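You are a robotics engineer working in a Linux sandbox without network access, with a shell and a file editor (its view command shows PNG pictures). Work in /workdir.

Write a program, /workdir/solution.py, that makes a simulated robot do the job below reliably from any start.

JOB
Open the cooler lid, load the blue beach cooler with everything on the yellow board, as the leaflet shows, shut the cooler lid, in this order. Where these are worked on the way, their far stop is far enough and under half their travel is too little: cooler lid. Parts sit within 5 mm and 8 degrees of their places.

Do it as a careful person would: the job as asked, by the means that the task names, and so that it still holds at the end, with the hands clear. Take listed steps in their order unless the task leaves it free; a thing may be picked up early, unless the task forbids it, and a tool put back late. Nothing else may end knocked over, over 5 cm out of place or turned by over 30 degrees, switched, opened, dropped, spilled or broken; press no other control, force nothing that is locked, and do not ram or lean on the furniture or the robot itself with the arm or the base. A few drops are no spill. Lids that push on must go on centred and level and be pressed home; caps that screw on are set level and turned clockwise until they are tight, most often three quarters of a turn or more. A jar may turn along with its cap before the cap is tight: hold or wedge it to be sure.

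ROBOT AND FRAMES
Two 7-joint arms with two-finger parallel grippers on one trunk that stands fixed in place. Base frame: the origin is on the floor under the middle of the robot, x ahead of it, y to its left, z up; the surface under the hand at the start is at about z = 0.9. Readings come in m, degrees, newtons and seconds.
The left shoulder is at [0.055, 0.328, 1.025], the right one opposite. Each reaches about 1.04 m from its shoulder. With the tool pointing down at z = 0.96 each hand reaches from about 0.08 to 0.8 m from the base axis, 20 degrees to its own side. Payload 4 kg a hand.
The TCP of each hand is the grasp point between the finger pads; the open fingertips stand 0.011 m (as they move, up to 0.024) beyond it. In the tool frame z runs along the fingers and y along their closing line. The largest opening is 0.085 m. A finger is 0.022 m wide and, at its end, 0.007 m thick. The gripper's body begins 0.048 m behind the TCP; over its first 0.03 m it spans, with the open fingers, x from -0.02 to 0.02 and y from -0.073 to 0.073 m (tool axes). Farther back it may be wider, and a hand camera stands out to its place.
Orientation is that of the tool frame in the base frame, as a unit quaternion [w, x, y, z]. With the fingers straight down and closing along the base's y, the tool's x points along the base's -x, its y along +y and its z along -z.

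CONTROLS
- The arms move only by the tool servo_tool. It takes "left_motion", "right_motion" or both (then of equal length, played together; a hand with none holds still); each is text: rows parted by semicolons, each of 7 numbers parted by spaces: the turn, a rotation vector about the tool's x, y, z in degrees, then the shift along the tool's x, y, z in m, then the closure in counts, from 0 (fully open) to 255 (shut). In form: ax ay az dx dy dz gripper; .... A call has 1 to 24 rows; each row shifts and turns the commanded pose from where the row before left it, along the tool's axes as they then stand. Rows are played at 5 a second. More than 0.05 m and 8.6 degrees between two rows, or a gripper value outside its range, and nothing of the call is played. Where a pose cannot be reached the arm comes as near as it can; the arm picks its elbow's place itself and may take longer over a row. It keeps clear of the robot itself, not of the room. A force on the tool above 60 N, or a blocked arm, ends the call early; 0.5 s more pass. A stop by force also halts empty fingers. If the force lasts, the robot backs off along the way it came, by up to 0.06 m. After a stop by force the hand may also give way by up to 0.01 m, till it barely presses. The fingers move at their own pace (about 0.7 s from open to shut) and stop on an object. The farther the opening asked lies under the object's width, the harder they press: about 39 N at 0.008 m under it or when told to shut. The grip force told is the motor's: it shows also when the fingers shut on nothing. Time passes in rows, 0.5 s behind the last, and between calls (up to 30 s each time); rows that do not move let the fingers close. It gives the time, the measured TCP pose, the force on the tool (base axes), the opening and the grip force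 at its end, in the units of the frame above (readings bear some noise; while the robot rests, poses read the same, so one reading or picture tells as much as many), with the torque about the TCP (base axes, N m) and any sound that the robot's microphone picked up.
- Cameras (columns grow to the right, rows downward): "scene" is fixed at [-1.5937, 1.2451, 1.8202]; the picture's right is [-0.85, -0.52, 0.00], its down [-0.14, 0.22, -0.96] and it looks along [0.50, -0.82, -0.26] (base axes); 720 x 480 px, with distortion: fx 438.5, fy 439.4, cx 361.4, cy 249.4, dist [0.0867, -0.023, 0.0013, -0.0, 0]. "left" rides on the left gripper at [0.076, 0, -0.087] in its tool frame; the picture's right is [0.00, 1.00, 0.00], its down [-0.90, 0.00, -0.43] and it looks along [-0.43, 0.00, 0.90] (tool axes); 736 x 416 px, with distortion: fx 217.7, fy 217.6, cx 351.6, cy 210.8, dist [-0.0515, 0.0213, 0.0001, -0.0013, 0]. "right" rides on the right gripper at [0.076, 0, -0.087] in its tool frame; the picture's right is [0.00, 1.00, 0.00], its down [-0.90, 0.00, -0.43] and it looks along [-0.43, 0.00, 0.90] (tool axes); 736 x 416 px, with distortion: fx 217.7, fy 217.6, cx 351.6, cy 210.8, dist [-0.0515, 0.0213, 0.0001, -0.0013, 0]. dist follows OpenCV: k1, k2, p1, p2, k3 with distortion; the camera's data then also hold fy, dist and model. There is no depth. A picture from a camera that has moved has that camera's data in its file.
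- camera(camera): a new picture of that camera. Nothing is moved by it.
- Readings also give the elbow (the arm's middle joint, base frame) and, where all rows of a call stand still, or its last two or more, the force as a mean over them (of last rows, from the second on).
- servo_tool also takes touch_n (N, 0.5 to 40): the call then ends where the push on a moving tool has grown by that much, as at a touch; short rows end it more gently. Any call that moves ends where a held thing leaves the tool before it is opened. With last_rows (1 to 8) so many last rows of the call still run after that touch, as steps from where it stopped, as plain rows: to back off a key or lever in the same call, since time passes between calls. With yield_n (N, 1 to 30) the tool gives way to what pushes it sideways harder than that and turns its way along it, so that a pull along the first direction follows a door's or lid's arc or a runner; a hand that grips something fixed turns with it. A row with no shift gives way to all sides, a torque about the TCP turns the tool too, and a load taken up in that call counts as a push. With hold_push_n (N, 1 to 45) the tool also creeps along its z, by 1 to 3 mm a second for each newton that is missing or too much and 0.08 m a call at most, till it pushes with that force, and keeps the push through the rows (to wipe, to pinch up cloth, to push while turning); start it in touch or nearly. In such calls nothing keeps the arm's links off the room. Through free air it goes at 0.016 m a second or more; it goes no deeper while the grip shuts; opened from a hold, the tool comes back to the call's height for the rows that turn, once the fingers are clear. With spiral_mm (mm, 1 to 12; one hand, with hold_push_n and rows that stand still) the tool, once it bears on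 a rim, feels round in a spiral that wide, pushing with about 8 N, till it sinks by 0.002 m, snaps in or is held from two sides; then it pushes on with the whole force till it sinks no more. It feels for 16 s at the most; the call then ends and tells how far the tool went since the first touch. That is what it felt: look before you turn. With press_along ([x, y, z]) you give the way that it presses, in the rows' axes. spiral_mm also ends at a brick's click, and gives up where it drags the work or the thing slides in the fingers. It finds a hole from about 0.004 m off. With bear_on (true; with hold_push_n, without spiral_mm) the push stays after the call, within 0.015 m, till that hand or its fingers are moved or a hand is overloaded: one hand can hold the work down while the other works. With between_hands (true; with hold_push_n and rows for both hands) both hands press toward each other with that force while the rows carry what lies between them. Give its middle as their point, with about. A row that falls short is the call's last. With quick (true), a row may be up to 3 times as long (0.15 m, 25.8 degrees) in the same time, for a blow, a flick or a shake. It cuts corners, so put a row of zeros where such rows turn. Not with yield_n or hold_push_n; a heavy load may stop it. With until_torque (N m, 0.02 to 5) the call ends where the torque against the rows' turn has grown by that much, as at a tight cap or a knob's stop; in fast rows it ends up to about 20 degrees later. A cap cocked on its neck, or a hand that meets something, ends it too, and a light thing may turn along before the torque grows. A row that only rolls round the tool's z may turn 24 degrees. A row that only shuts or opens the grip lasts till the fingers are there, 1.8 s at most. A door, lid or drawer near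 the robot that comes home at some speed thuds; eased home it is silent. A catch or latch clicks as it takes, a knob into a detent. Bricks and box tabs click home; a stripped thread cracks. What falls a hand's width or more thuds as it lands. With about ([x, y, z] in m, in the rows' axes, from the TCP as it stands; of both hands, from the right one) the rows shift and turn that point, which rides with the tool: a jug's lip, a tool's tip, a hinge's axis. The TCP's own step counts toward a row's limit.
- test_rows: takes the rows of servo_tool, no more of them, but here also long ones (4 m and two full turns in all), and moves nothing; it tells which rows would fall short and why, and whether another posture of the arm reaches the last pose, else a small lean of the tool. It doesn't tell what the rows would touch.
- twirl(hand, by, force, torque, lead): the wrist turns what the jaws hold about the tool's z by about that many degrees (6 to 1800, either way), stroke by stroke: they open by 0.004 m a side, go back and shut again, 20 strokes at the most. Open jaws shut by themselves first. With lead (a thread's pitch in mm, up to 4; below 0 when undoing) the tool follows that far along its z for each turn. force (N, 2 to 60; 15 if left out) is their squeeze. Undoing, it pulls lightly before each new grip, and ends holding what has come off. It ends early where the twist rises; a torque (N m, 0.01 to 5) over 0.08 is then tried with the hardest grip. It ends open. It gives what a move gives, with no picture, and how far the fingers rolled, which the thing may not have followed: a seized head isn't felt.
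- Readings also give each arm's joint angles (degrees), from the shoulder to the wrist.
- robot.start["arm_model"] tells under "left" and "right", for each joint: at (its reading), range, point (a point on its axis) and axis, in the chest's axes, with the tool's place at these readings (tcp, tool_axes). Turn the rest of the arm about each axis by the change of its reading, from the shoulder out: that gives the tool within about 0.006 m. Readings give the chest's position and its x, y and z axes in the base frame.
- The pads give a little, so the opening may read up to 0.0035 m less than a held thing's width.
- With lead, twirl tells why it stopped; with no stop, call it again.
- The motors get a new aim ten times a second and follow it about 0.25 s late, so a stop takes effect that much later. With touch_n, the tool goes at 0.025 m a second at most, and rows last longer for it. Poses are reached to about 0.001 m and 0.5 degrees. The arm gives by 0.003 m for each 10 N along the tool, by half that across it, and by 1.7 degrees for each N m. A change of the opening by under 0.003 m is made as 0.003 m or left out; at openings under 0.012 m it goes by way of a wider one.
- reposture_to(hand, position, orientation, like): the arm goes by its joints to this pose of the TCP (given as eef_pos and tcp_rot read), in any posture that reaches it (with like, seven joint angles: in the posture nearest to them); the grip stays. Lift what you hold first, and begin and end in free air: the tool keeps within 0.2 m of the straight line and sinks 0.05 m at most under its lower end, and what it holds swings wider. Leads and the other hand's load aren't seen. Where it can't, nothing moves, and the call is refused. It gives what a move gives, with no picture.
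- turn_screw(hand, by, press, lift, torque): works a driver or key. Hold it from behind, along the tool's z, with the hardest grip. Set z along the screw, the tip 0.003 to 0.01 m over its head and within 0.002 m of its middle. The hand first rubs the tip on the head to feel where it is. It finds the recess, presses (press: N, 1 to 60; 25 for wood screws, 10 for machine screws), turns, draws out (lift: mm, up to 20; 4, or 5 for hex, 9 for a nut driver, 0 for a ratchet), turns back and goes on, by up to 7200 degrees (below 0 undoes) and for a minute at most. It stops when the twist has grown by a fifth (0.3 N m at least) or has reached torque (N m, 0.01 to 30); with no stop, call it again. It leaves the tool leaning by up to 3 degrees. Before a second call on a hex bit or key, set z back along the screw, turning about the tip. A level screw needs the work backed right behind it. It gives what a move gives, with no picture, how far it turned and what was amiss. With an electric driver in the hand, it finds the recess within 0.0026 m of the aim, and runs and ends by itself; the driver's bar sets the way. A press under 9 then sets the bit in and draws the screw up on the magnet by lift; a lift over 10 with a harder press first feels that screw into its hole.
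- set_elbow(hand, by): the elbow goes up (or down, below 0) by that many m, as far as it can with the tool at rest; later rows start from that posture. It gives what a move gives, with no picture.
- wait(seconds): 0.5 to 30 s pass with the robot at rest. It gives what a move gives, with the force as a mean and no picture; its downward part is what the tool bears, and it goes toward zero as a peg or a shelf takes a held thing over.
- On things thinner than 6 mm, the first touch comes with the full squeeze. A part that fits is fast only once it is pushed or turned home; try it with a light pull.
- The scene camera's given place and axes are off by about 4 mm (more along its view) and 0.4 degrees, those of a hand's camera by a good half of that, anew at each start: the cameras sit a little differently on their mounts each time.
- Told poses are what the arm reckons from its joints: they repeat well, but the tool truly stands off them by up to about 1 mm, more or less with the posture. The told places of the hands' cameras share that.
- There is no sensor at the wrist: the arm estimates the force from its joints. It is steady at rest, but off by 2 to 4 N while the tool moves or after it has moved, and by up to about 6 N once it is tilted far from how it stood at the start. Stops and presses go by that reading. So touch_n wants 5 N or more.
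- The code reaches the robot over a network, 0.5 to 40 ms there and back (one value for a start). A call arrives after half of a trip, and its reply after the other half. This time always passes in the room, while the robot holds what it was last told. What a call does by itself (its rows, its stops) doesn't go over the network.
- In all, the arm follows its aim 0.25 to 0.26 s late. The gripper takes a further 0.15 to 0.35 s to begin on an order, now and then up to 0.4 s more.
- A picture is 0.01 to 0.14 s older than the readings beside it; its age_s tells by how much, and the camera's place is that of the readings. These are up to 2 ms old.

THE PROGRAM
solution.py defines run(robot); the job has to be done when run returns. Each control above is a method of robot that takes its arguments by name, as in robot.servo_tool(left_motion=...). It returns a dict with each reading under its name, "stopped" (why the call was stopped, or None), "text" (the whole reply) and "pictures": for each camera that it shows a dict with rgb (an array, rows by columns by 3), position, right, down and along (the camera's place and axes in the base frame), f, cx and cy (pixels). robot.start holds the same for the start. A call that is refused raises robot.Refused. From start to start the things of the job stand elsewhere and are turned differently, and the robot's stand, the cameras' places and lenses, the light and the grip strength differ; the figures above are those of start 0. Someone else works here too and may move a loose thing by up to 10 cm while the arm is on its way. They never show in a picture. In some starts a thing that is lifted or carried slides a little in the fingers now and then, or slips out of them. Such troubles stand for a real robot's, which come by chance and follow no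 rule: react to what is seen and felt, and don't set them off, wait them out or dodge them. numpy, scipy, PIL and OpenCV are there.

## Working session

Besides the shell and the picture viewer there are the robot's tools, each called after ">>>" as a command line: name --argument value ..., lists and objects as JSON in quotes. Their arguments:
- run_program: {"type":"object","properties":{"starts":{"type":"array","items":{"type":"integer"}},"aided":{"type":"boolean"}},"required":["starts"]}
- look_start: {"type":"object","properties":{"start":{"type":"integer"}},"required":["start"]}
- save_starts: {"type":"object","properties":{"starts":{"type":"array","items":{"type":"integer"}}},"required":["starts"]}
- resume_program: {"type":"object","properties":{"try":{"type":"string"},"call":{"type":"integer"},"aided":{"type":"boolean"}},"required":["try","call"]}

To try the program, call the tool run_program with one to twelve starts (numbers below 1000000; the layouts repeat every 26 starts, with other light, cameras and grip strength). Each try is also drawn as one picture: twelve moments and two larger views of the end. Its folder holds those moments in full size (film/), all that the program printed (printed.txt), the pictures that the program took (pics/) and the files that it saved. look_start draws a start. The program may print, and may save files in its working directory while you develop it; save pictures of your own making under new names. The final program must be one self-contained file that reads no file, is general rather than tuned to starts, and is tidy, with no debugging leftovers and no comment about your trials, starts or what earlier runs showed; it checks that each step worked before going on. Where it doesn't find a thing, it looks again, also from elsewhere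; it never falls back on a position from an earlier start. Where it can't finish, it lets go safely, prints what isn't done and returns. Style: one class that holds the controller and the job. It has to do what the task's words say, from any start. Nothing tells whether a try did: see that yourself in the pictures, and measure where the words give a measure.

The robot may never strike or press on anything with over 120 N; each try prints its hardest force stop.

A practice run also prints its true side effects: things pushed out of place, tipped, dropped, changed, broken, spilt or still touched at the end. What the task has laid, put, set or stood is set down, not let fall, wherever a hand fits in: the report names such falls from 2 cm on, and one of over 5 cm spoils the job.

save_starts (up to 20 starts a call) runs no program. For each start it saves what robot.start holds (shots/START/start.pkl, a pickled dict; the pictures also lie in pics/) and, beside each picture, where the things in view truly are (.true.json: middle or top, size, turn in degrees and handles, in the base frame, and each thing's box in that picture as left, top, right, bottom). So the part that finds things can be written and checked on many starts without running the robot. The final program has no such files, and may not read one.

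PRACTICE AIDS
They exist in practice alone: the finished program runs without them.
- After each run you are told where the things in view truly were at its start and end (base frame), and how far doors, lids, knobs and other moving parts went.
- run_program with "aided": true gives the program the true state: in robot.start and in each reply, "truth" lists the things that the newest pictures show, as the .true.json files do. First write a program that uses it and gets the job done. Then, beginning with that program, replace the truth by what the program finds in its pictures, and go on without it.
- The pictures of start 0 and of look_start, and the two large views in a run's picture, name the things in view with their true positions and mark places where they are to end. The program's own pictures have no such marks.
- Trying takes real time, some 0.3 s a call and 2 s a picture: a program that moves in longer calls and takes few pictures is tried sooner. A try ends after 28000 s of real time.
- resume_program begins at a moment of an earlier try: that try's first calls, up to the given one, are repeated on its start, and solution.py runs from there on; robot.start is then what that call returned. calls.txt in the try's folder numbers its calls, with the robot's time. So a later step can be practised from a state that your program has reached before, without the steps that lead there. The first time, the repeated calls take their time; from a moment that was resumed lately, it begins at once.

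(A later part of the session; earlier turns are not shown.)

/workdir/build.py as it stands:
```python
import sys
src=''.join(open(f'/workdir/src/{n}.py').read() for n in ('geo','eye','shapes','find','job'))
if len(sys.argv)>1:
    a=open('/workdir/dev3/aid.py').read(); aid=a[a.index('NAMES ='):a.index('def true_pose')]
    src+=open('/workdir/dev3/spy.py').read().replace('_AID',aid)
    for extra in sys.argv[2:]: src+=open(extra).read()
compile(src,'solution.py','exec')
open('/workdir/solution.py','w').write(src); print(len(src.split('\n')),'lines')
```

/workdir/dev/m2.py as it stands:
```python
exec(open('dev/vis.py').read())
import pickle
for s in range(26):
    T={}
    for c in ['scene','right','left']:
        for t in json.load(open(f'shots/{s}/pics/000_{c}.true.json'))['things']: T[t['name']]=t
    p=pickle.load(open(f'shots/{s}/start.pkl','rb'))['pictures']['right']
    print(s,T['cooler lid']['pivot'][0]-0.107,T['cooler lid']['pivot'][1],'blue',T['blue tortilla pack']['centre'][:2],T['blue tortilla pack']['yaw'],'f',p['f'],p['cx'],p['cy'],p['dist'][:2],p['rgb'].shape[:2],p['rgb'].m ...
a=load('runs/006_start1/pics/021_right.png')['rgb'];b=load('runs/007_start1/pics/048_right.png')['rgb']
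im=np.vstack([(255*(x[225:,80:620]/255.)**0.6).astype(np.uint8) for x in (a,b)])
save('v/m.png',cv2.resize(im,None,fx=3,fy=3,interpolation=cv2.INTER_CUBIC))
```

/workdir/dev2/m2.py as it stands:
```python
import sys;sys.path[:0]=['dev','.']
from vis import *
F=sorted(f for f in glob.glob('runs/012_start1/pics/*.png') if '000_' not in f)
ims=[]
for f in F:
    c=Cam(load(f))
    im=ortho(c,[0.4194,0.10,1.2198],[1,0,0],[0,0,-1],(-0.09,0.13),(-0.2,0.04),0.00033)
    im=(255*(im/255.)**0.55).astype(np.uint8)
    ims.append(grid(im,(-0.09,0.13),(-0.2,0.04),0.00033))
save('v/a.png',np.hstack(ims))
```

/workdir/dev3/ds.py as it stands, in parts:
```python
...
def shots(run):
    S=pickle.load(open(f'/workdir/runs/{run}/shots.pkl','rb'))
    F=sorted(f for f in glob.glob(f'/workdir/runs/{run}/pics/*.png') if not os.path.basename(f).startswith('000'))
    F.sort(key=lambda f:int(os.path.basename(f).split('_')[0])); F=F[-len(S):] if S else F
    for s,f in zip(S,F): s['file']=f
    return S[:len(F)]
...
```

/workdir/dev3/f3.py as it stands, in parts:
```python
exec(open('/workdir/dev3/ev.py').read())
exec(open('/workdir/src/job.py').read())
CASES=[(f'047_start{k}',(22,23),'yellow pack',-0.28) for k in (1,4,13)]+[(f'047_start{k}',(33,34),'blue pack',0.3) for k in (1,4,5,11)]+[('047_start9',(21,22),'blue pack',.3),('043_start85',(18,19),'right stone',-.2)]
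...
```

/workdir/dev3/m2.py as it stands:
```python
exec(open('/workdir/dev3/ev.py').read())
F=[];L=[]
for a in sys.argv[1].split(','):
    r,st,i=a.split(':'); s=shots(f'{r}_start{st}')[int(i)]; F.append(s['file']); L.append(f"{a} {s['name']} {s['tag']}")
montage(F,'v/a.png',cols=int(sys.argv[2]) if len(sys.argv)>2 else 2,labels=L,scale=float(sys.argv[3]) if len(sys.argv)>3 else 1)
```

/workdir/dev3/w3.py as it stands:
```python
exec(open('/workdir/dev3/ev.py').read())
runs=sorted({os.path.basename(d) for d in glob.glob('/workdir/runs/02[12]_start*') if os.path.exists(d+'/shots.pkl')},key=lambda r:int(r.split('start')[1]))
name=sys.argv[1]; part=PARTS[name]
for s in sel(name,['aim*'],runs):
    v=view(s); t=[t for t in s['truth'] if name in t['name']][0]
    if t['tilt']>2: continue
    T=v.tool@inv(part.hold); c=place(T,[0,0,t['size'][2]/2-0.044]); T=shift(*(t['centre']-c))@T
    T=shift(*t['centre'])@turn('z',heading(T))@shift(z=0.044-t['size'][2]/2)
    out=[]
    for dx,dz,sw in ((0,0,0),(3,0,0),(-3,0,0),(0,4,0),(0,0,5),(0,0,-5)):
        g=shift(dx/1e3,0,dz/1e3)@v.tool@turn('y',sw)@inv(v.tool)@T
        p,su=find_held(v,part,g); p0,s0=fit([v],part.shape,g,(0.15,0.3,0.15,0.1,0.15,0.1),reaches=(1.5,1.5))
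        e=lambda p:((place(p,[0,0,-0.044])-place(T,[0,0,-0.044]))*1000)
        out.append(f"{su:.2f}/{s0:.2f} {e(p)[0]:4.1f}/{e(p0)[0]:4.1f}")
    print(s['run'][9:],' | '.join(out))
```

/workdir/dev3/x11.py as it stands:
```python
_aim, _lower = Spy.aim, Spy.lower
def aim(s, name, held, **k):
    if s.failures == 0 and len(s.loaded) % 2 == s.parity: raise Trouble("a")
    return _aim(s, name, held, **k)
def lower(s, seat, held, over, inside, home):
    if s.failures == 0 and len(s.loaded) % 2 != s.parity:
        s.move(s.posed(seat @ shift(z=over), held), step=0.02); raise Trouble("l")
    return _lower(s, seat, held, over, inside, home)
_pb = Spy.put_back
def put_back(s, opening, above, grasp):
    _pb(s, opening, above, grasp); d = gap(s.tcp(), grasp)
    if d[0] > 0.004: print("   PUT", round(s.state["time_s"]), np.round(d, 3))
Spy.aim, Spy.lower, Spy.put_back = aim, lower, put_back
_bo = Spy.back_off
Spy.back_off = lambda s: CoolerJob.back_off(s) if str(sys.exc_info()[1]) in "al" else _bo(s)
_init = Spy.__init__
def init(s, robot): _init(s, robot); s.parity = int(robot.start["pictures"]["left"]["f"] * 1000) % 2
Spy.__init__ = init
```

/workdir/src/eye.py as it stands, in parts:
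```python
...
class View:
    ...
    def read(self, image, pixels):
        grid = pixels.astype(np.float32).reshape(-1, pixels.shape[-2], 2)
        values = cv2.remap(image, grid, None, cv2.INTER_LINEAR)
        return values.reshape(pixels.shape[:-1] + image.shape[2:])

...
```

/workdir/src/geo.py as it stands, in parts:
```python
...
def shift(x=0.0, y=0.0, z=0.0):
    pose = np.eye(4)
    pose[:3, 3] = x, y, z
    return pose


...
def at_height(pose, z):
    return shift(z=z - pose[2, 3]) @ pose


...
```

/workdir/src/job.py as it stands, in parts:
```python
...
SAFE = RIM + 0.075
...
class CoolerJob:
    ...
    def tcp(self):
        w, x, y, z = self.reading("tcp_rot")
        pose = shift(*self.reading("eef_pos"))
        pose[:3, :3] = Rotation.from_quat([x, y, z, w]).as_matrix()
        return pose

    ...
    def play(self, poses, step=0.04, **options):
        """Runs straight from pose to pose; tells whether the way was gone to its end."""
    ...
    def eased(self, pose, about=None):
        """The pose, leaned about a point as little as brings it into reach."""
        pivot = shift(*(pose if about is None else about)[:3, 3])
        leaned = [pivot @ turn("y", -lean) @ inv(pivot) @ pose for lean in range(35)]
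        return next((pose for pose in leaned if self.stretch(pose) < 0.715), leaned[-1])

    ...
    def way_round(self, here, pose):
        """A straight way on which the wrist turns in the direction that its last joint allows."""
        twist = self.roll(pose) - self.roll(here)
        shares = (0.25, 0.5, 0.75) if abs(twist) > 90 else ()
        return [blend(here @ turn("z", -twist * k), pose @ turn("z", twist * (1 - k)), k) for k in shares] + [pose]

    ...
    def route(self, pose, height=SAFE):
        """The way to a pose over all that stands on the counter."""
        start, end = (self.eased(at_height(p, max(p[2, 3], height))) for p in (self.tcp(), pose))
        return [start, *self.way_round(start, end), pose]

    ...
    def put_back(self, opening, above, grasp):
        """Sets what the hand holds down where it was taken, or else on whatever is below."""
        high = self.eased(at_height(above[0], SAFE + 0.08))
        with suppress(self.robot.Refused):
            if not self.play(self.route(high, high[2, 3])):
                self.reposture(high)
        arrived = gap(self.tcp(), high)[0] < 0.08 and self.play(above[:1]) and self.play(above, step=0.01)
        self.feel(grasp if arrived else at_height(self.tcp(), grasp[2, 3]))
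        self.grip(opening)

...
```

>>> run_program --starts '[2,3,131,133,129]' --aided true

```text
start 2: the program ran to its end; ended at 1035 s after 546 calls; force stops 0; side effects: none; picture: runs/056_start2/film.png
truly, at the start (base frame, m): cooler lid middle [0.603, -0.105, 1.078], turned to -0.0 degrees (shut 0.0, open 108.0); cooler insert middle [0.333, -0.017, 0.973], turned -91.0 degrees; warming stone middle [0.335, 0.163, 0.965], turned -91.0 degrees; warming stone middle [0.331, -0.197, 0.965], turned -91.0 degrees; yellow tortilla pack middle [0.33, -0.272, 0.965], turned -91.0 degrees; blue tortilla pack middle [0.337, 0.318, 0.965], turned -91.0 degrees; red tortilla pack middle [0.329, -0.352, 0.965], turned -91.0 degrees; green tortilla pack middle [0.336, 0.238, 0.965], turned -91.0 degrees; dial thermometer middle [0.385, -0.404, 0.928], turned 98.0 degrees; table marker middle [0.317, 0.385, 0.918], turned 13.0 degrees; dial middle [0.54, 0.44, 0.948], turned to 0.0 degrees (shut 0.0, open 355.0); kitchen timer middle [0.54, 0.44, 0.917], turned -100.0 degrees; cooler handle middle [0.507, -0.105, 1.0], turned to 112.0 degrees (shut 112.0, open 0.0); tortilla middle [0.565, 0.2, 0.906], its own corners [[0.618, 0.155, 0.906], [0.61, 0.253, 0.906], [0.511, 0.245, 0.906], [0.52, 0.146, 0.906]], 100% lying open; white plate middle [0.565, 0.2, 0.91], turned -90.0 degrees; press lever middle [0.659, -0.359, 0.939], turned to 183.0 degrees (shut 0.0, open 183.0)
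truly, at the end (base frame, m): cooler lid middle [0.597, -0.107, 1.078], turned to -0.0 degrees (shut 0.0, open 108.0); table marker middle [0.551, -0.107, 1.009], turned 89.0 degrees; cooler leaflet middle [0.315, -0.717, 1.033], turned -89.0 degrees; dial middle [0.54, 0.44, 0.948], turned to 0.0 degrees (shut 0.0, open 355.0)
truly, parts that move: cooler lid turns from 0 (shut) to 108 (open) degrees: -0 at the start, -0 to 108 on the way, -0 at the end; dial turns from 0 (shut) to 355 (open) degrees: 0 at the start, 0 to 0 on the way, 0 at the end; cooler handle turns from 112 (shut) to 0 (open) degrees: 112 at the start, 112 to 112 on the way, 112 at the end; press lever turns from 0 (shut) to 183 (open) degrees: 183 at the start, 183 to 183 on the way, 183 at the end; middle drawer slides from 0 (shut) to 380 (open) mm: 0 at the start, 0 to 0 on the way, 0 at the end; left drawer slides from 0 (shut) to 380 (open) mm: 0 at the start, 0 to 0 on the way, 0 at the end; kitchen scale tare button slides from 0 (shut) to 2 (open) mm: -0 at the start, -0 to -0 on the way, -0 at the end; right drawer slides from 0 (shut) to 380 (open) mm: 0 at the start, 0 to 0 on the way, 0 at the end
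insert: a
left stone: l
right stone: a
yellow pack: l
blue pack: a
green pack: l
red pack: a
thermometer: l
marker: a
The cooler is loaded and shut.
1035

start 3: the program ran to its end; ended at 1216 s after 641 calls; force stops 0; side effects: none; picture: runs/056_start3/film.png
truly, at the start (base frame, m): cooler lid middle [0.703, -0.255, 1.078], turned to -0.0 degrees (shut 0.0, open 108.0); cooler insert middle [0.437, -0.173, 0.973], turned -90.0 degrees; warming stone middle [0.436, 0.007, 0.965], turned -90.0 degrees; warming stone middle [0.439, -0.353, 0.965], turned -90.0 degrees; yellow tortilla pack middle [0.439, -0.428, 0.965], turned -90.0 degrees; blue tortilla pack middle [0.435, 0.162, 0.965], turned -90.0 degrees; red tortilla pack middle [0.44, -0.508, 0.965], turned -90.0 degrees; green tortilla pack middle [0.436, 0.082, 0.965], turned -90.0 degrees; dial thermometer middle [0.345, -0.439, 0.928], turned -152.0 degrees; table marker middle [0.371, 0.205, 0.918], turned -46.0 degrees; cooler handle middle [0.607, -0.255, 1.0], turned to 112.0 degrees (shut 112.0, open 0.0); yellow parts board middle [0.437, -0.173, 0.922], turned -90.0 degrees; dial middle [0.64, 0.29, 0.948], turned to 0.0 degrees (shut 0.0, open 355.0); kitchen timer middle [0.64, 0.29, 0.917], turned -100.0 degrees; beach cooler middle [0.705, -0.255, 0.982], turned -90.0 degrees; middle drawer middle [0.469, -0.368, 0.754], slid to 0.0 (shut 0.0, open 0.38)
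truly, at the end (base frame, m): cooler lid middle [0.857, -0.255, 1.166], turned to 108.0 degrees (shut 0.0, open 108.0); cooler insert middle [0.706, -0.257, 0.979], turned -90.0 degrees; warming stone middle [0.706, -0.146, 0.991], turned -90.0 degrees; warming stone middle [0.708, -0.366, 0.991], turned -89.0 degrees; yellow tortilla pack middle [0.707, -0.178, 0.991], turned -90.0 degrees; blue tortilla pack middle [0.709, -0.223, 0.991], turned -89.0 degrees; red tortilla pack middle [0.707, -0.291, 0.991], turned -89.0 degrees; green tortilla pack middle [0.707, -0.336, 0.991], turned -89.0 degrees; table marker middle [0.371, 0.205, 0.918], turned -46.0 degrees
truly, parts that move: cooler lid turns from 0 (shut) to 108 (open) degrees: -0 at the start, -0 to 108 on the way, 108 at the end; cooler handle turns from 112 (shut) to 0 (open) degrees: 112 at the start, 112 to 112 on the way, 112 at the end; dial turns from 0 (shut) to 355 (open) degrees: 0 at the start, 0 to 0 on the way, 0 at the end; middle drawer slides from 0 (shut) to 380 (open) mm: 0 at the start, 0 to 0 on the way, 0 at the end; press lever turns from 0 (shut) to 183 (open) degrees: 183 at the start, 183 to 183 on the way, 183 at the end; left drawer slides from 0 (shut) to 380 (open) mm: 0 at the start, 0 to 0 on the way, 0 at the end; right drawer slides from 0 (shut) to 380 (open) mm: 0 at the start, 0 to 0 on the way, 0 at the end; kitchen scale tare button slides from 0 (shut) to 2 (open) mm: -0 at the start, -0 to -0 on the way, -0 at the end
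insert: a
left stone: l
right stone: a
yellow pack: l
blue pack: a
green pack: l
red pack: a
thermometer: l
   PUT 774 [ 0.284 89.376]
823 OFF locate thermometer [-29. 161. -72.] -13
thermometer: the thermometer is no longer where it was
   at 827 shot 94 load_pin>lay_out>see_pin>see_pin
872 OFF locate thermometer [-273.  411.  -69.] -33
thermometer: the thermometer is no longer where it was
   at 876 shot 102 load_pin>lay_out>see_pin>see_pin
922 OFF locate thermometer [-32. 161. -72.] -13
926 OFF pin thermometer [-40. 170. -81.] -33
thermometer: the thermometer is no longer where it was
   at 931 shot 111 load_pin>lay_out>see_pin>see_pin
982 OFF locate thermometer [-30. 161. -73.] -14
991 OFF pin thermometer [-77. 117. -81.] -33
thermometer: the thermometer is no longer where it was
   at 996 shot 120 load_pin>lay_out>see_pin>see_pin
1036 OFF locate thermometer [-33. 381. -79.] -64
thermometer: the thermometer is no longer where it was
   at 1046 shot 128 load_pin>lay_out>see_pin>see_pin
1083 OFF locate thermometer [-29. 162. -72.] -13
1092 OFF pin thermometer [-75. 118. -81.] -33
thermometer: the thermometer is no longer where it was
   at 1103 shot 137 load_pin>lay_out>see_pin>see_pin
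1157 OFF locate thermometer [-33. 161. -72.] -13
thermometer: the thermometer is no longer where it was
   at 1161 shot 145 load_pin>lay_out>see_pin>see_pin
1206 OFF locate thermometer [-272.  412.  -69.] -33
thermometer: the thermometer is no longer where it was
   at 1209 shot 153 load_pin>lay_out>see_pin>see_pin
Not done: thermometer, marker, turn the dial upright, shut the lid
1216

start 131: the program ran to its end; ended at 1039 s after 556 calls; force stops 0; side effects: none; picture: runs/056_start131/film.png
truly, at the start (base frame, m): cooler lid middle [0.603, -0.205, 1.078], turned to -0.0 degrees (shut 0.0, open 108.0); cooler insert middle [0.337, -0.118, 0.973], turned -90.0 degrees; warming stone middle [0.337, 0.062, 0.965], turned -90.0 degrees; warming stone middle [0.336, -0.298, 0.965], turned -90.0 degrees; yellow tortilla pack middle [0.336, -0.373, 0.965], turned -90.0 degrees; blue tortilla pack middle [0.338, 0.217, 0.965], turned -90.0 degrees; red tortilla pack middle [0.336, -0.453, 0.965], turned -90.0 degrees; green tortilla pack middle [0.338, 0.137, 0.965], turned -90.0 degrees; dial thermometer middle [0.426, -0.515, 0.928], turned -116.0 degrees; table marker middle [0.368, 0.264, 0.918], turned 95.0 degrees; cooler handle middle [0.507, -0.205, 1.0], turned to 112.0 degrees (shut 112.0, open 0.0); dial middle [0.54, 0.34, 0.948], turned to 0.0 degrees (shut 0.0, open 355.0); kitchen timer middle [0.54, 0.34, 0.917], turned -100.0 degrees; beach cooler middle [0.605, -0.205, 0.982], turned -90.0 degrees; yellow parts board middle [0.337, -0.118, 0.922], turned -90.0 degrees; press lever middle [0.659, -0.459, 0.939], turned to 183.0 degrees (shut 0.0, open 183.0)
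truly, at the end (base frame, m): cooler lid middle [0.598, -0.204, 1.078], turned to -0.0 degrees (shut 0.0, open 108.0); table marker middle [0.552, -0.202, 1.009], turned 89.0 degrees; cooler leaflet middle [0.324, -0.825, 1.033], turned -88.0 degrees
truly, parts that move: cooler lid turns from 0 (shut) to 108 (open) degrees: -0 at the start, -0 to 108 on the way, -0 at the end; cooler handle turns from 112 (shut) to 0 (open) degrees: 112 at the start, 112 to 112 on the way, 112 at the end; dial turns from 0 (shut) to 355 (open) degrees: 0 at the start, 0 to 0 on the way, 0 at the end; press lever turns from 0 (shut) to 183 (open) degrees: 183 at the start, 183 to 183 on the way, 183 at the end; middle drawer slides from 0 (shut) to 380 (open) mm: 0 at the start, 0 to 0 on the way, 0 at the end; left drawer slides from 0 (shut) to 380 (open) mm: 0 at the start, 0 to 0 on the way, 0 at the end; right drawer slides from 0 (shut) to 380 (open) mm: 0 at the start, 0 to 0 on the way, 0 at the end; kitchen scale tare button slides from 0 (shut) to 2 (open) mm: -0 at the start, -0 to -0 on the way, -0 at the end
insert: a
insert: the fingers met something on their way
   at 110 shot 13 load_insert>pick>take
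left stone: l
right stone: a
yellow pack: l
blue pack: a
green pack: l
red pack: a
thermometer: l
marker: a
The cooler is loaded and shut.
1039

start 133: the program ran to its end; ended at 1259 s after 650 calls; force stops 0; side effects: none; picture: runs/056_start133/film.png
truly, at the start (base frame, m): cooler lid middle [0.703, -0.255, 1.078], turned to -0.0 degrees (shut 0.0, open 108.0); cooler insert middle [0.437, -0.173, 0.973], turned -90.0 degrees; warming stone middle [0.436, 0.007, 0.965], turned -90.0 degrees; warming stone middle [0.439, -0.353, 0.965], turned -90.0 degrees; yellow tortilla pack middle [0.439, -0.428, 0.965], turned -90.0 degrees; blue tortilla pack middle [0.435, 0.162, 0.965], turned -90.0 degrees; red tortilla pack middle [0.44, -0.508, 0.965], turned -90.0 degrees; green tortilla pack middle [0.436, 0.082, 0.965], turned -90.0 degrees; dial thermometer middle [0.345, -0.439, 0.928], turned -152.0 degrees; table marker middle [0.371, 0.205, 0.918], turned -46.0 degrees; cooler handle middle [0.607, -0.255, 1.0], turned to 112.0 degrees (shut 112.0, open 0.0); yellow parts board middle [0.437, -0.173, 0.922], turned -90.0 degrees; dial middle [0.64, 0.29, 0.948], turned to 0.0 degrees (shut 0.0, open 355.0); kitchen timer middle [0.64, 0.29, 0.917], turned -100.0 degrees; beach cooler middle [0.705, -0.255, 0.982], turned -90.0 degrees; middle drawer middle [0.469, -0.368, 0.754], slid to 0.0 (shut 0.0, open 0.38)
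truly, at the end (base frame, m): cooler lid middle [0.858, -0.256, 1.166], turned to 108.0 degrees (shut 0.0, open 108.0); cooler insert middle [0.704, -0.251, 0.979], turned -90.0 degrees; warming stone middle [0.707, -0.142, 0.991], turned -90.0 degrees; warming stone middle [0.705, -0.361, 0.991], turned -90.0 degrees; yellow tortilla pack middle [0.705, -0.174, 0.991], turned -91.0 degrees; blue tortilla pack middle [0.708, -0.216, 0.991], turned -90.0 degrees; red tortilla pack middle [0.703, -0.287, 0.991], turned -90.0 degrees; green tortilla pack middle [0.703, -0.329, 0.991], turned -90.0 degrees; table marker middle [0.371, 0.205, 0.918], turned -46.0 degrees
truly, parts that move: cooler lid turns from 0 (shut) to 108 (open) degrees: -0 at the start, -0 to 108 on the way, 108 at the end; cooler handle turns from 112 (shut) to 0 (open) degrees: 112 at the start, 112 to 112 on the way, 112 at the end; dial turns from 0 (shut) to 355 (open) degrees: 0 at the start, 0 to 0 on the way, 0 at the end; middle drawer slides from 0 (shut) to 380 (open) mm: 0 at the start, 0 to 0 on the way, 0 at the end; press lever turns from 0 (shut) to 183 (open) degrees: 183 at the start, 183 to 183 on the way, 183 at the end; left drawer slides from 0 (shut) to 380 (open) mm: 0 at the start, 0 to 0 on the way, 0 at the end; right drawer slides from 0 (shut) to 380 (open) mm: 0 at the start, 0 to 0 on the way, 0 at the end
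insert: a
left stone: l
right stone: a
yellow pack: l
blue pack: a
green pack: l
red pack: a
thermometer: l
   PUT 812 [ 0.298 93.209]
thermometer: the thermometer was not found
   at 860 shot 99 load_pin
911 OFF locate thermometer [-264.  409.  -50.] -13
thermometer: the thermometer is no longer where it was
   at 914 shot 107 load_pin>lay_out>see_pin>see_pin
thermometer: the thermometer was not found
   at 964 shot 114 load_pin
1013 OFF locate thermometer [-27. 154. -53.] 8
1023 OFF pin thermometer [-78. 104. -58.] -27
thermometer: the thermometer is no longer where it was
   at 1032 shot 123 load_pin>lay_out>see_pin>see_pin
1086 OFF locate thermometer [-265.  406.  -41.] 7
thermometer: the thermometer is no longer where it was
   at 1090 shot 131 load_pin>lay_out>see_pin>see_pin
1138 OFF locate thermometer [-265.  405.  -41.] 7
thermometer: the thermometer is no longer where it was
   at 1142 shot 139 load_pin>lay_out>see_pin>see_pin
thermometer: the thermometer was not found
   at 1188 shot 146 load_pin
1239 OFF locate thermometer [-54. 125. -62.] -13
1248 OFF pin thermometer [-69. 104. -59.] -30
thermometer: the thermometer lay where the right hand could not get at it
   at 1248 shot 154 load_pin>lay_out
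Not done: thermometer, marker, turn the dial upright, shut the lid
1259

start 129: the program ran to its end; ended at 1065 s after 556 calls; force stops 0; side effects: none; picture: runs/056_start129/film.png
truly, at the start (base frame, m): cooler lid middle [0.603, -0.055, 1.078], turned to -0.0 degrees (shut 0.0, open 108.0); cooler insert middle [0.337, 0.02, 0.973], turned -89.0 degrees; warming stone middle [0.335, 0.2, 0.965], turned -89.0 degrees; warming stone middle [0.34, -0.16, 0.965], turned -89.0 degrees; yellow tortilla pack middle [0.341, -0.235, 0.965], turned -89.0 degrees; blue tortilla pack middle [0.333, 0.355, 0.965], turned -89.0 degrees; red tortilla pack middle [0.342, -0.315, 0.965], turned -89.0 degrees; green tortilla pack middle [0.334, 0.275, 0.965], turned -89.0 degrees; dial thermometer middle [0.414, -0.378, 0.928], turned 146.0 degrees; table marker middle [0.235, 0.233, 0.923], turned 141.0 degrees; dial middle [0.54, 0.49, 0.948], turned to 0.0 degrees (shut 0.0, open 355.0); tortilla middle [0.565, 0.25, 0.906], its own corners [[0.618, 0.205, 0.906], [0.61, 0.303, 0.906], [0.511, 0.295, 0.906], [0.52, 0.196, 0.906]], 100% lying open; white plate middle [0.565, 0.25, 0.91], turned -90.0 degrees; kitchen timer middle [0.54, 0.49, 0.917], turned -100.0 degrees; cooler handle middle [0.507, -0.055, 1.0], turned to 112.0 degrees (shut 112.0, open 0.0); press lever middle [0.659, -0.309, 0.939], turned to 183.0 degrees (shut 0.0, open 183.0)
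truly, at the end (base frame, m): cooler lid middle [0.6, -0.056, 1.078], turned to -0.0 degrees (shut 0.0, open 108.0); table marker middle [0.553, -0.058, 1.009], turned -91.0 degrees; cooler leaflet middle [0.325, -0.69, 1.033], turned -90.0 degrees; dial middle [0.54, 0.49, 0.948], turned to 0.0 degrees (shut 0.0, open 355.0)
truly, parts that move: cooler lid turns from 0 (shut) to 108 (open) degrees: -0 at the start, -0 to 108 on the way, -0 at the end; dial turns from 0 (shut) to 355 (open) degrees: 0 at the start, 0 to 0 on the way, 0 at the end; cooler handle turns from 112 (shut) to 0 (open) degrees: 112 at the start, 112 to 112 on the way, 112 at the end; press lever turns from 0 (shut) to 183 (open) degrees: 183 at the start, 183 to 183 on the way, 183 at the end; middle drawer slides from 0 (shut) to 380 (open) mm: 0 at the start, 0 to 0 on the way, 0 at the end; left drawer slides from 0 (shut) to 380 (open) mm: 0 at the start, 0 to 0 on the way, 0 at the end; kitchen scale tare button slides from 0 (shut) to 2 (open) mm: -0 at the start, -0 to -0 on the way, -0 at the end; right drawer slides from 0 (shut) to 380 (open) mm: 0 at the start, 0 to 0 on the way, 0 at the end
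insert: a
166 OFF held left stone [-1.  1.  4.] -1
left stone: l
   PUT 180 [0.005 0.243]
right stone: a
yellow pack: l
blue pack: a
green pack: l
red pack: a
thermometer: l
905 OFF pin marker [ 0. -1. -4.] -17
marker: a
   PUT 969 [0.011 0.472]
The cooler is loaded and shut.
1065
```

```bash
cd /workdir && awk '$1>745 && $1<785' runs/056_start3/log.txt | cut -c1-420; echo; awk '$1>795 && $1<815' runs/056_start133/log.txt | cut -c1-420; grep -h "put_back\|back_off" runs/056_start*/log.txt | grep "reach" | cut -c1-330
```

```text
 746.0 feel take r [ 0.438 -0.113  0.935] e [-0.4 -0.3  0.2] F [-1.1, -3.1, 0.8] w 0.0484 0.0 J [-14  42  -8 111 -62  72 151] 
 747.9 grip take r [ 0.437 -0.114  0.935] e [-0.1  0.   0.2] F [-1.2, -2.9, 1.1] w 0.0312 41.0 J [-14  42  -8 111 -62  72 151] 
 749.2 move take r [ 0.437 -0.114  0.965] e [0.1 0.1 0.4] F [0.1, -3.2, -3.2] w 0.0312 40.7 J [-14  38  -8 111 -61  74 147] 
 755.8 move load_pin r [ 0.746 -0.257  1.165] e [ 0.1 -0.6 -0.9] F [-0.2, -1.7, -1.4] w 0.0312 40.4 J [  4  40  -9  33  10  84 171] 
 755.8   LOOK 86 thermometer aim<aim
 755.8      held thermometer [0.754, -0.257, 1.124] 124.0 0 err [ 0.6 -1.  -0.5] 0
 755.8      slide [ 0.7 -0.1  0.  -0.1  0.   0. ]
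 756.9 move load_pin r [ 0.745 -0.257  1.143] e [-0.3 -0.6  0.3] F [0.7, -1.7, -0.4] w 0.0312 40.9 J [  4  38 -10  40  10  79 170] 
 758.0 move lower r [ 0.745 -0.257  1.091] e [ 0.  0. -0.] F [0.0, -2.1, 0.6] w 0.0312 40.3 J [  3  37 -10  52  11  68 169] 
 758.7 grip back_off r [ 0.745 -0.257  1.091] e [ 0.1  0.1 -0.4] F [0.2, -2.1, 0.2] w 0.0312 41.1 J [  3  37 -10  52  11  68 169] 
 764.0 put_back put_back r [ 0.437 -0.114  1.22 ] e [ 229.3 -108.9   -0.6] F [0.8, -1.7, -0.8] w 0.0312 40.2 J [  5  49 -83   3  70 117 147]  right hand out of reach, approached as far as the arm can: row 9 (row 9: joint 4, 6 at its end (1 is at the shoulder); short by 0.02 m and 8
 771.7 feel put_back r [ 0.667 -0.223  0.935] e [ -2.4   2.3 131.2] F [-0.7, -1.3, -1.0] w 0.0312 40.7 J [-22  57 -92  58  61  92 121] stopped in row 9 (right hand): the force on the tool changed by as much as was asked; the commanded pose now l
 772.8 feel put_back r [ 0.667 -0.223  0.935] e [ -1.5   2.2 130.7] F [-0.7, -1.8, -0.9] w 0.0312 41.0 J [-22  57 -92  58  61  92 121] stopped in row 3 (right hand): the force on the tool changed by as much as was asked; the commanded pose now l
 773.9 grip put_back r [ 0.665 -0.22   1.066] e [-0.3 -0.9  0.1] F [-0.2, -2.0, -1.6] w 0.048 0.1 J [-22  57 -92  58  61  92 121] 
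 775.4 back_off <lambda> r [ 0.665 -0.221  1.14 ] e [ 0.3 -0.1 -0.2] F [-1.1, -2.5, -0.7] w 0.048 0.0 J [-16  52 -90  42  59 101 128] 
 776.7 grip back_off r [ 0.665 -0.221  1.14 ] e [ 0.   0.  -0.1] F [-1.2, -2.4, -0.7] w 0.0852 0.1 J [-16  52 -90  42  59 101 128] 
 779.4 unwind limber r [ 0.35 -0.28  1.26] e [0.7 0.  0.4] F [0.5, -1.0, 0.1] w 0.0852 0.0 J [ -69   25 -130   76   35  109  113] 

 796.1 move lower r [ 0.745 -0.25   1.09 ] e [ 0.6 -0.5  0.7] F [0.0, 0.6, 0.1] w 0.0315 31.7 J [  4  37 -10  51  11  69 168] 
 796.8 grip back_off r [ 0.746 -0.25   1.091] e [ 0.   0.1 -0.4] F [0.2, 0.4, -1.1] w 0.0315 31.9 J [  4  37 -10  51  11  69 168] 
 802.6 put_back put_back r [ 0.435 -0.11   1.22 ] e [ 240.9 -109.    -2.1] F [-0.5, -0.3, 1.1] w 0.0315 31.7 J [  7  49 -86   2  77 116 150]  right hand out of reach, approached as far as the arm can: row 8 (row 8: joint 4, 6 at its end (1 is at the shoulder); short by 0.009 m and 
 810.0 feel put_back r [ 0.676 -0.219  0.935] e [ -0.3   1.2 136.5] F [0.1, 1.9, 1.6] w 0.0315 31.9 J [-20  58 -94  56  67  94 122] stopped in row 8 (right hand): the force on the tool changed by as much as was asked; the commanded pose now l
 811.1 feel put_back r [ 0.676 -0.219  0.935] e [ -0.8   1.1 136.2] F [-0.4, 2.3, 2.2] w 0.0315 32.4 J [-21  58 -94  57  66  94 122] stopped in row 3 (right hand): the force on the tool changed by as much as was asked; the commanded pose now l
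 812.4 grip put_back r [ 0.675 -0.218  1.071] e [ 0.5 -2.3  0.3] F [-0.6, 0.9, 0.5] w 0.0485 0.1 J [-20  58 -94  56  67  94 122] 
 813.9 back_off <lambda> r [ 0.676 -0.22   1.14 ] e [-0.1  0.1  0.4] F [-0.5, 0.8, 0.4] w 0.0485 0.1 J [-15  53 -92  42  65 102 129] 
 802.6 put_back put_back r [ 0.435 -0.11   1.22 ] e [ 240.9 -109.    -2.1] F [-0.5, -0.3, 1.1] w 0.0315 31.7 J [  7  49 -86   2  77 116 150]  right hand out of reach, approached as far as the arm can: row 8 (row 8: joint 4, 6 at its end (1 is at the shoulder); short by 0.009 m and 
 764.0 put_back put_back r [ 0.437 -0.114  1.22 ] e [ 229.3 -108.9   -0.6] F [0.8, -1.7, -0.8] w 0.0312 40.2 J [  5  49 -83   3  70 117 147]  right hand out of reach, approached as far as the arm can: row 9 (row 9: joint 4, 6 at its end (1 is at the shoulder); short by 0.02 m and 8
```

```bash
cd /workdir && python3 - <<'E'
p='src/job.py'; s=open(p).read()
old='''        high = self.eased(at_height(above[0], SAFE + 0.08))
        with suppress(self.robot.Refused):
            if not self.play(self.route(high, high[2, 3])):
'''
new='''        raised, high = (self.eased(at_height(pose, SAFE + 0.08)) for pose in (self.tcp(), above[0]))
        drawn_back = shift(min(0, 0.5 - raised[0, 3])) @ raised
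        with suppress(self.robot.Refused):
            if not self.play([raised, drawn_back, *self.way_round(drawn_back, high)]):
'''
assert old in s; s=s.replace(old,new)
open(p,'w').write(s)
E
sed -i 's/int(robot.start\["pictures"\]\["left"\]\["f"\] \* 1000) % 2/(int(robot.start["pictures"]["left"]["f"] * 1000) + FLIP) % 2/' dev3/x11.py; echo 'FLIP=1' > dev3/w3.py; python3 build.py spy dev3/x11.py dev3/w3.py
```

```text
1574 lines
```

>>> run_program --starts '[3,124,135]' --aided true

```text
start 3: the program ran to its end; ended at 1085 s after 565 calls; force stops 0; side effects: cl gauge on the floor; picture: runs/057_start3/film.png
truly, at the start (base frame, m): cooler lid middle [0.703, -0.255, 1.078], turned to -0.0 degrees (shut 0.0, open 108.0); cooler insert middle [0.437, -0.173, 0.973], turned -90.0 degrees; warming stone middle [0.436, 0.007, 0.965], turned -90.0 degrees; warming stone middle [0.439, -0.353, 0.965], turned -90.0 degrees; yellow tortilla pack middle [0.439, -0.428, 0.965], turned -90.0 degrees; blue tortilla pack middle [0.435, 0.162, 0.965], turned -90.0 degrees; red tortilla pack middle [0.44, -0.508, 0.965], turned -90.0 degrees; green tortilla pack middle [0.436, 0.082, 0.965], turned -90.0 degrees; dial thermometer middle [0.345, -0.439, 0.928], turned -152.0 degrees; table marker middle [0.371, 0.205, 0.918], turned -46.0 degrees; cooler handle middle [0.607, -0.255, 1.0], turned to 112.0 degrees (shut 112.0, open 0.0); yellow parts board middle [0.437, -0.173, 0.922], turned -90.0 degrees; dial middle [0.64, 0.29, 0.948], turned to 0.0 degrees (shut 0.0, open 355.0); kitchen timer middle [0.64, 0.29, 0.917], turned -100.0 degrees; beach cooler middle [0.705, -0.255, 0.982], turned -90.0 degrees; middle drawer middle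 [0.469, -0.368, 0.754], slid to 0.0 (shut 0.0, open 0.38)
truly, at the end (base frame, m): cooler lid middle [0.855, -0.254, 1.166], turned to 108.0 degrees (shut 0.0, open 108.0); cooler insert middle [0.702, -0.259, 0.979], turned -89.0 degrees; warming stone middle [0.701, -0.149, 0.991], turned -89.0 degrees; warming stone middle [0.705, -0.368, 0.991], turned -89.0 degrees; yellow tortilla pack middle [0.701, -0.181, 0.991], turned -89.0 degrees; blue tortilla pack middle [0.702, -0.224, 0.991], turned -89.0 degrees; red tortilla pack middle [0.703, -0.294, 0.991], turned -89.0 degrees; green tortilla pack middle [0.705, -0.338, 0.991], turned -89.0 degrees; table marker middle [0.371, 0.205, 0.918], turned -46.0 degrees
truly, parts that move: cooler lid turns from 0 (shut) to 108 (open) degrees: -0 at the start, -0 to 108 on the way, 108 at the end; cooler handle turns from 112 (shut) to 0 (open) degrees: 112 at the start, 112 to 112 on the way, 112 at the end; dial turns from 0 (shut) to 355 (open) degrees: 0 at the start, 0 to 0 on the way, 0 at the end; middle drawer slides from 0 (shut) to 380 (open) mm: 0 at the start, 0 to 0 on the way, -0 at the end; press lever turns from 0 (shut) to 183 (open) degrees: 183 at the start, 183 to 183 on the way, 183 at the end; left drawer slides from 0 (shut) to 380 (open) mm: 0 at the start, 0 to 0 on the way, 0 at the end
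insert: l
left stone: a
right stone: l
yellow pack: a
blue pack: l
green pack: a
red pack: l
695 OFF locate thermometer [2030. 4849.  912.] 0
699 OFF pin thermometer [1951. 4799.  900.] 0
thermometer: the thermometer is no longer where it was
   at 705 shot 86 load_pin>lay_out>see_pin>see_pin
thermometer: the thermometer was not found
   at 748 shot 93 load_pin
787 OFF locate thermometer [2046. 4819.  912.] 0
thermometer: the thermometer is no longer where it was
   at 791 shot 101 load_pin>lay_out>see_pin>see_pin
thermometer: the thermometer was not found
   at 832 shot 108 load_pin
873 OFF locate thermometer [2281. 4565.  909.] 20
883 OFF pin thermometer [2239. 4522.  905.] -15
thermometer: the thermometer is no longer where it was
   at 894 shot 117 load_pin>lay_out>see_pin>see_pin
942 OFF locate thermometer [2049. 4822.  912.] 0
thermometer: the thermometer is no longer where it was
   at 946 shot 125 load_pin>lay_out>see_pin>see_pin
988 OFF locate thermometer [2039. 4826.  914.] -31
thermometer: the thermometer is no longer where it was
   at 993 shot 133 load_pin>lay_out>see_pin>see_pin
1032 OFF locate thermometer [2045. 4819.  912.] 0
thermometer: the thermometer is no longer where it was
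   at 1037 shot 141 load_pin>lay_out>see_pin>see_pin
thermometer: the thermometer was not found
   at 1078 shot 148 load_pin
Not done: thermometer, marker, turn the dial upright, shut the lid
1085

start 124: the program ran to its end; ended at 1079 s after 559 calls; force stops 0; side effects: none; picture: runs/057_start124/film.png
truly, at the start (base frame, m): cooler lid middle [0.703, -0.255, 1.078], turned to -0.0 degrees (shut 0.0, open 108.0); cooler insert middle [0.428, -0.187, 0.973], turned -90.0 degrees; warming stone middle [0.429, -0.007, 0.965], turned -90.0 degrees; warming stone middle [0.427, -0.367, 0.965], turned -90.0 degrees; yellow tortilla pack middle [0.426, -0.442, 0.965], turned -90.0 degrees; blue tortilla pack middle [0.431, 0.148, 0.965], turned -90.0 degrees; red tortilla pack middle [0.425, -0.522, 0.965], turned -90.0 degrees; green tortilla pack middle [0.43, 0.068, 0.965], turned -90.0 degrees; dial thermometer middle [0.463, -0.622, 0.928], turned 95.0 degrees; table marker middle [0.515, 0.136, 0.918], turned -139.0 degrees; yellow parts board middle [0.428, -0.187, 0.922], turned -90.0 degrees; cooler handle middle [0.607, -0.255, 1.0], turned to 112.0 degrees (shut 112.0, open 0.0); dial middle [0.64, 0.29, 0.948], turned to 0.0 degrees (shut 0.0, open 355.0); kitchen timer middle [0.64, 0.29, 0.917], turned -100.0 degrees; beach cooler middle [0.705, -0.255, 0.982], turned -90.0 degrees; middle drawer middle [0.469, -0.368, 0.754], slid to 0.0 (shut 0.0, open 0.38)
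truly, at the end (base frame, m): cooler lid middle [0.701, -0.255, 1.078], turned to -0.0 degrees (shut 0.0, open 108.0); table marker middle [0.655, -0.254, 1.009], turned 89.0 degrees
truly, parts that move: cooler lid turns from 0 (shut) to 108 (open) degrees: -0 at the start, -0 to 108 on the way, -0 at the end; cooler handle turns from 112 (shut) to 0 (open) degrees: 112 at the start, 112 to 112 on the way, 112 at the end; dial turns from 0 (shut) to 355 (open) degrees: 0 at the start, 0 to 0 on the way, 0 at the end; middle drawer slides from 0 (shut) to 380 (open) mm: 0 at the start, 0 to 0 on the way, 0 at the end; press lever turns from 0 (shut) to 183 (open) degrees: 183 at the start, 183 to 183 on the way, 183 at the end; left drawer slides from 0 (shut) to 380 (open) mm: 0 at the start, 0 to 0 on the way, 0 at the end; kitchen scale tare button slides from 0 (shut) to 2 (open) mm: -0 at the start, -0 to -0 on the way, -0 at the end; right drawer slides from 0 (shut) to 380 (open) mm: 0 at the start, 0 to 0 on the way, 0 at the end
insert: l
left stone: a
right stone: l
yellow pack: a
blue pack: l
green pack: a
red pack: l
thermometer: a
marker: l
The cooler is loaded and shut.
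1079

start 135: the program ran to its end; ended at 1049 s after 552 calls; force stops 0; side effects: none; picture: runs/057_start135/film.png
truly, at the start (base frame, m): cooler lid middle [0.653, -0.055, 1.078], turned to -0.0 degrees (shut 0.0, open 108.0); cooler insert middle [0.395, -0.018, 0.973], turned 88.0 degrees; warming stone middle [0.383, 0.177, 0.965], turned -90.0 degrees; warming stone middle [0.38, -0.183, 0.965], turned -90.0 degrees; yellow tortilla pack middle [0.38, -0.258, 0.965], turned -90.0 degrees; blue tortilla pack middle [0.384, 0.332, 0.965], turned -90.0 degrees; red tortilla pack middle [0.379, -0.338, 0.965], turned -90.0 degrees; green tortilla pack middle [0.383, 0.252, 0.965], turned -90.0 degrees; dial thermometer middle [0.434, -0.411, 0.928], turned 15.0 degrees; table marker middle [0.318, 0.419, 0.918], turned 135.0 degrees; dial middle [0.59, 0.49, 0.948], turned to 0.0 degrees (shut 0.0, open 355.0); tortilla middle [0.615, 0.25, 0.906], its own corners [[0.668, 0.205, 0.906], [0.66, 0.303, 0.906], [0.561, 0.295, 0.906], [0.57, 0.196, 0.906]], 100% lying open; white plate middle [0.615, 0.25, 0.91], turned -90.0 degrees; kitchen timer middle [0.59, 0.49, 0.917], turned -100.0 degrees; cooler handle middle [0.557, -0.055, 1.0], turned to 112.0 degrees (shut 112.0, open 0.0); left drawer middle [0.419, 0.305, 0.754], slid to 0.0 (shut 0.0, open 0.38)
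truly, at the end (base frame, m): cooler lid middle [0.654, -0.059, 1.078], turned to -0.0 degrees (shut 0.0, open 108.0); table marker middle [0.607, -0.058, 1.009], turned 90.0 degrees; cooler leaflet middle [0.375, -0.69, 1.033], turned -90.0 degrees
truly, parts that move: cooler lid turns from 0 (shut) to 108 (open) degrees: -0 at the start, -0 to 108 on the way, -0 at the end; dial turns from 0 (shut) to 355 (open) degrees: 0 at the start, 0 to 0 on the way, 0 at the end; cooler handle turns from 112 (shut) to 0 (open) degrees: 112 at the start, 112 to 112 on the way, 112 at the end; left drawer slides from 0 (shut) to 380 (open) mm: 0 at the start, 0 to 0 on the way, 0 at the end; press lever turns from 0 (shut) to 183 (open) degrees: 183 at the start, 183 to 183 on the way, 183 at the end; middle drawer slides from 0 (shut) to 380 (open) mm: 0 at the start, 0 to 0 on the way, 0 at the end; right drawer slides from 0 (shut) to 380 (open) mm: 0 at the start, 0 to 0 on the way, 0 at the end
78 OFF locate thermometer [-171.  -32.   -6.] -32
82 OFF pin thermometer [-153.  -75.   -1.] 20
secure the thermometer: the thermometer lay where the right hand could not get at it
   at 82 shot 8 lay_out
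insert: l
left stone: a
right stone: l
   PUT 294 [0.007 0.113]
yellow pack: a
blue pack: l
   PUT 471 [0.004 0.252]
green pack: a
red pack: l
thermometer: the part slipped out of the fingers
   at 755 shot 85 load_pin>play>play
marker: the part slipped out of the fingers
   at 957 shot 103 load_pin>play>play
The cooler is loaded and shut.
1049
```

```bash
cd /workdir && cat > dev3/q8.py <<'E'
exec(open('/workdir/dev3/ev.py').read())
for run in sys.argv[1:]:
    S=shots(run); last=None; print(run)
    for i,s in enumerate(S):
        t=[t for t in s['truth'] if t['name']=='dial thermometer']
        if t and (last is None or np.linalg.norm(np.array(t[0]['centre'])-last)>0.0015) and (s['name'] not in('thermometer','marker') or last is None or t[0]['centre'][2]<.5): last=np.array(t[0]['centre']); print('  ',i,s['time'],s['name'],s['tag'],last,t[0]['yaw'],t[0]['tilt'])
        if s['name']=='thermometer': break
E
python3 dev3/q8.py 057_start3 056_start3 054_start133; python3 dev3/m2.py 057:3:6,057:3:36 2 1
```

```text
057_start3
   0 21.5 open the lid search_cooler<lid_angle [ 0.345 -0.439  0.928] -152.0 90
   10 87.5 insert aim<aim [-1.385 -3.927  0.016] 72.0 90
   11 103.1 insert look_inside<is_loaded [-1.667 -4.614  0.016] -89.0 90
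056_start3
   0 21.5 open the lid search_cooler<lid_angle [ 0.345 -0.439  0.928] -152.0 90
   10 102.4 insert survey<locate [ 0.366 -0.473  0.928] 91.0 90
054_start133
   0 21.2 open the lid search_cooler<lid_angle [ 0.345 -0.439  0.928] -152.0 90
   10 105.5 insert survey<locate [ 0.364 -0.473  0.928] 90.0 90
```

```bash
cd /workdir && awk '$1>46 && $1<92' runs/057_start3/log.txt | cut -c1-200; python3 dev3/m2.py 057:3:5,057:3:6,057:3:8,057:3:9,054:133:8,054:133:10 2 1
```

```text
  47.8 move travel r [ 0.636 -0.258  1.175] e [ 0.3  1.2 -0.4] F [0.5, -1.2, -0.2] w 0.0852 0.0 J [-26  34 -74  63  48  83 -34] 
  47.8   LOOK 4 open the lid look_inside<is_open
  47.8 STEP secure the thermometer
  50.2 unwind limber r [ 0.35 -0.28  1.26] e [-1.2 -1.9 -1.1] F [1.3, -0.4, -1.0] w 0.0852 0.0 J [ -84   21 -132   78   28  104  -37] 
  57.6 move travel r [ 0.382 -0.194  1.221] e [ 0.   0.2 -0.1] F [-0.1, -3.0, -0.3] w 0.0852 0.0 J [ -3  -9 -27  86   5  82 -24] 
  57.6   LOOK 5 secure the thermometer survey<locate
  64.6 move travel r [ 0.397 -0.495  1.179] e [ 0.4 -0.2 -0.3] F [0.0, -0.7, 0.5] w 0.0852 0.0 J [-18  -2  15  86  -8  83  33] 
  64.6   LOOK 6 secure the thermometer locate_pin<locate_pin
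  67.1 move travel r [ 0.397 -0.395  1.159] e [0.2 0.4 0.4] F [-0.9, -1.7, -0.3] w 0.0852 0.1 J [-23  -8 -27  98  20  76  -4] 
  67.1   LOOK 7 secure the thermometer locate_pin<locate_pin
  67.1      locate thermometer [0.345, -0.439, 0.928] -152.0 90 err [28.2  5.7 -5.2] -17
  67.1 STEP insert
  75.3 move travel r [ 0.359 -0.19   1.13 ] e [ 0.6  0.6 -0.7] F [0.7, -1.7, -0.8] w 0.0852 0.0 J [-17 -15 -32 105  -8  67 -16] 
  75.3   LOOK 8 insert see_standing<see_standing
  75.3      standing insert [0.437, -0.173, 0.973] -90.0 0 err [ 0.4 -0.5 -0.6] 1
  76.6 move swing r [ 0.429 -0.173  1.09 ] e [ 0.8 -0.1 -0.2] F [-1.4, -1.3, -0.8] w 0.0852 0.0 J [-17   0 -48 102  14  59 -36] 
  76.6   LOOK 9 insert see_standing<see_standing
  76.6      standing insert [0.437, -0.173, 0.973] -90.0 0 err [ 0.9 -0.2 -0.2] 0
  78.4 move pick r [ 0.43  -0.172  1.065] e [-0.6 -0.5 -0. ] F [-0.5, -1.1, 0.5] w 0.0396 0.1 J [-16   1 -48 106  16  55 -39] 
  80.4 feel take r [ 0.43  -0.173  1.03 ] e [0.  0.3 0.3] F [0.6, -2.3, -0.7] w 0.0396 0.1 J [-14   4 -48 111  20  50 -44] 
  81.7 grip take r [ 0.43  -0.172  1.031] e [-0.1 -0.5 -0.1] F [0.0, -3.5, -1.0] w 0.01 40.6 J [-14   4 -48 111  20  50 -44] 
  83.8 move take r [ 0.43  -0.173  1.088] e [-0.5  0.  -0.1] F [-0.3, -1.9, -6.6] w 0.01 41.1 J [-16   0 -47 103  14  59 -36]  heard: thud
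  87.5 move load_insert r [ 0.696 -0.258  1.21 ] e [-0.4  1.1  0.2] F [0.3, -1.5, -6.6] w 0.01 40.6 J [ -3  38 -39  31  31  94 -15] 
  87.5   LOOK 10 insert aim<aim
  87.5      held insert [0.702, -0.256, 1.152] -89.0 0 err [ 0.5 -0.7  0.1] 0
  87.5      slide [-0.4  0.2  0.2  0.1  0.   0. ]
  88.5 move lower r [ 0.696 -0.258  1.192] e [ 0.5 -0.5  0. ] F [-0.3, -1.1, -5.5] w 0.01 41.1 J [ -6  37 -39  37  30  90 -16] 
  89.2 grip back_off r [ 0.696 -0.258  1.192] e [ 0.   0.4 -0.1] F [-0.2, -1.0, -5.3] w 0.01 40.9 J [ -6  37 -39  37  30  90 -16] 
  91.6 put_back put_back r [ 0.43  -0.173  1.22 ] e [0.  1.1 0.4] F [1.3, -1.9, -6.6] w 0.01 41.4 J [-20   0 -52  78  12  83 -31] 
```

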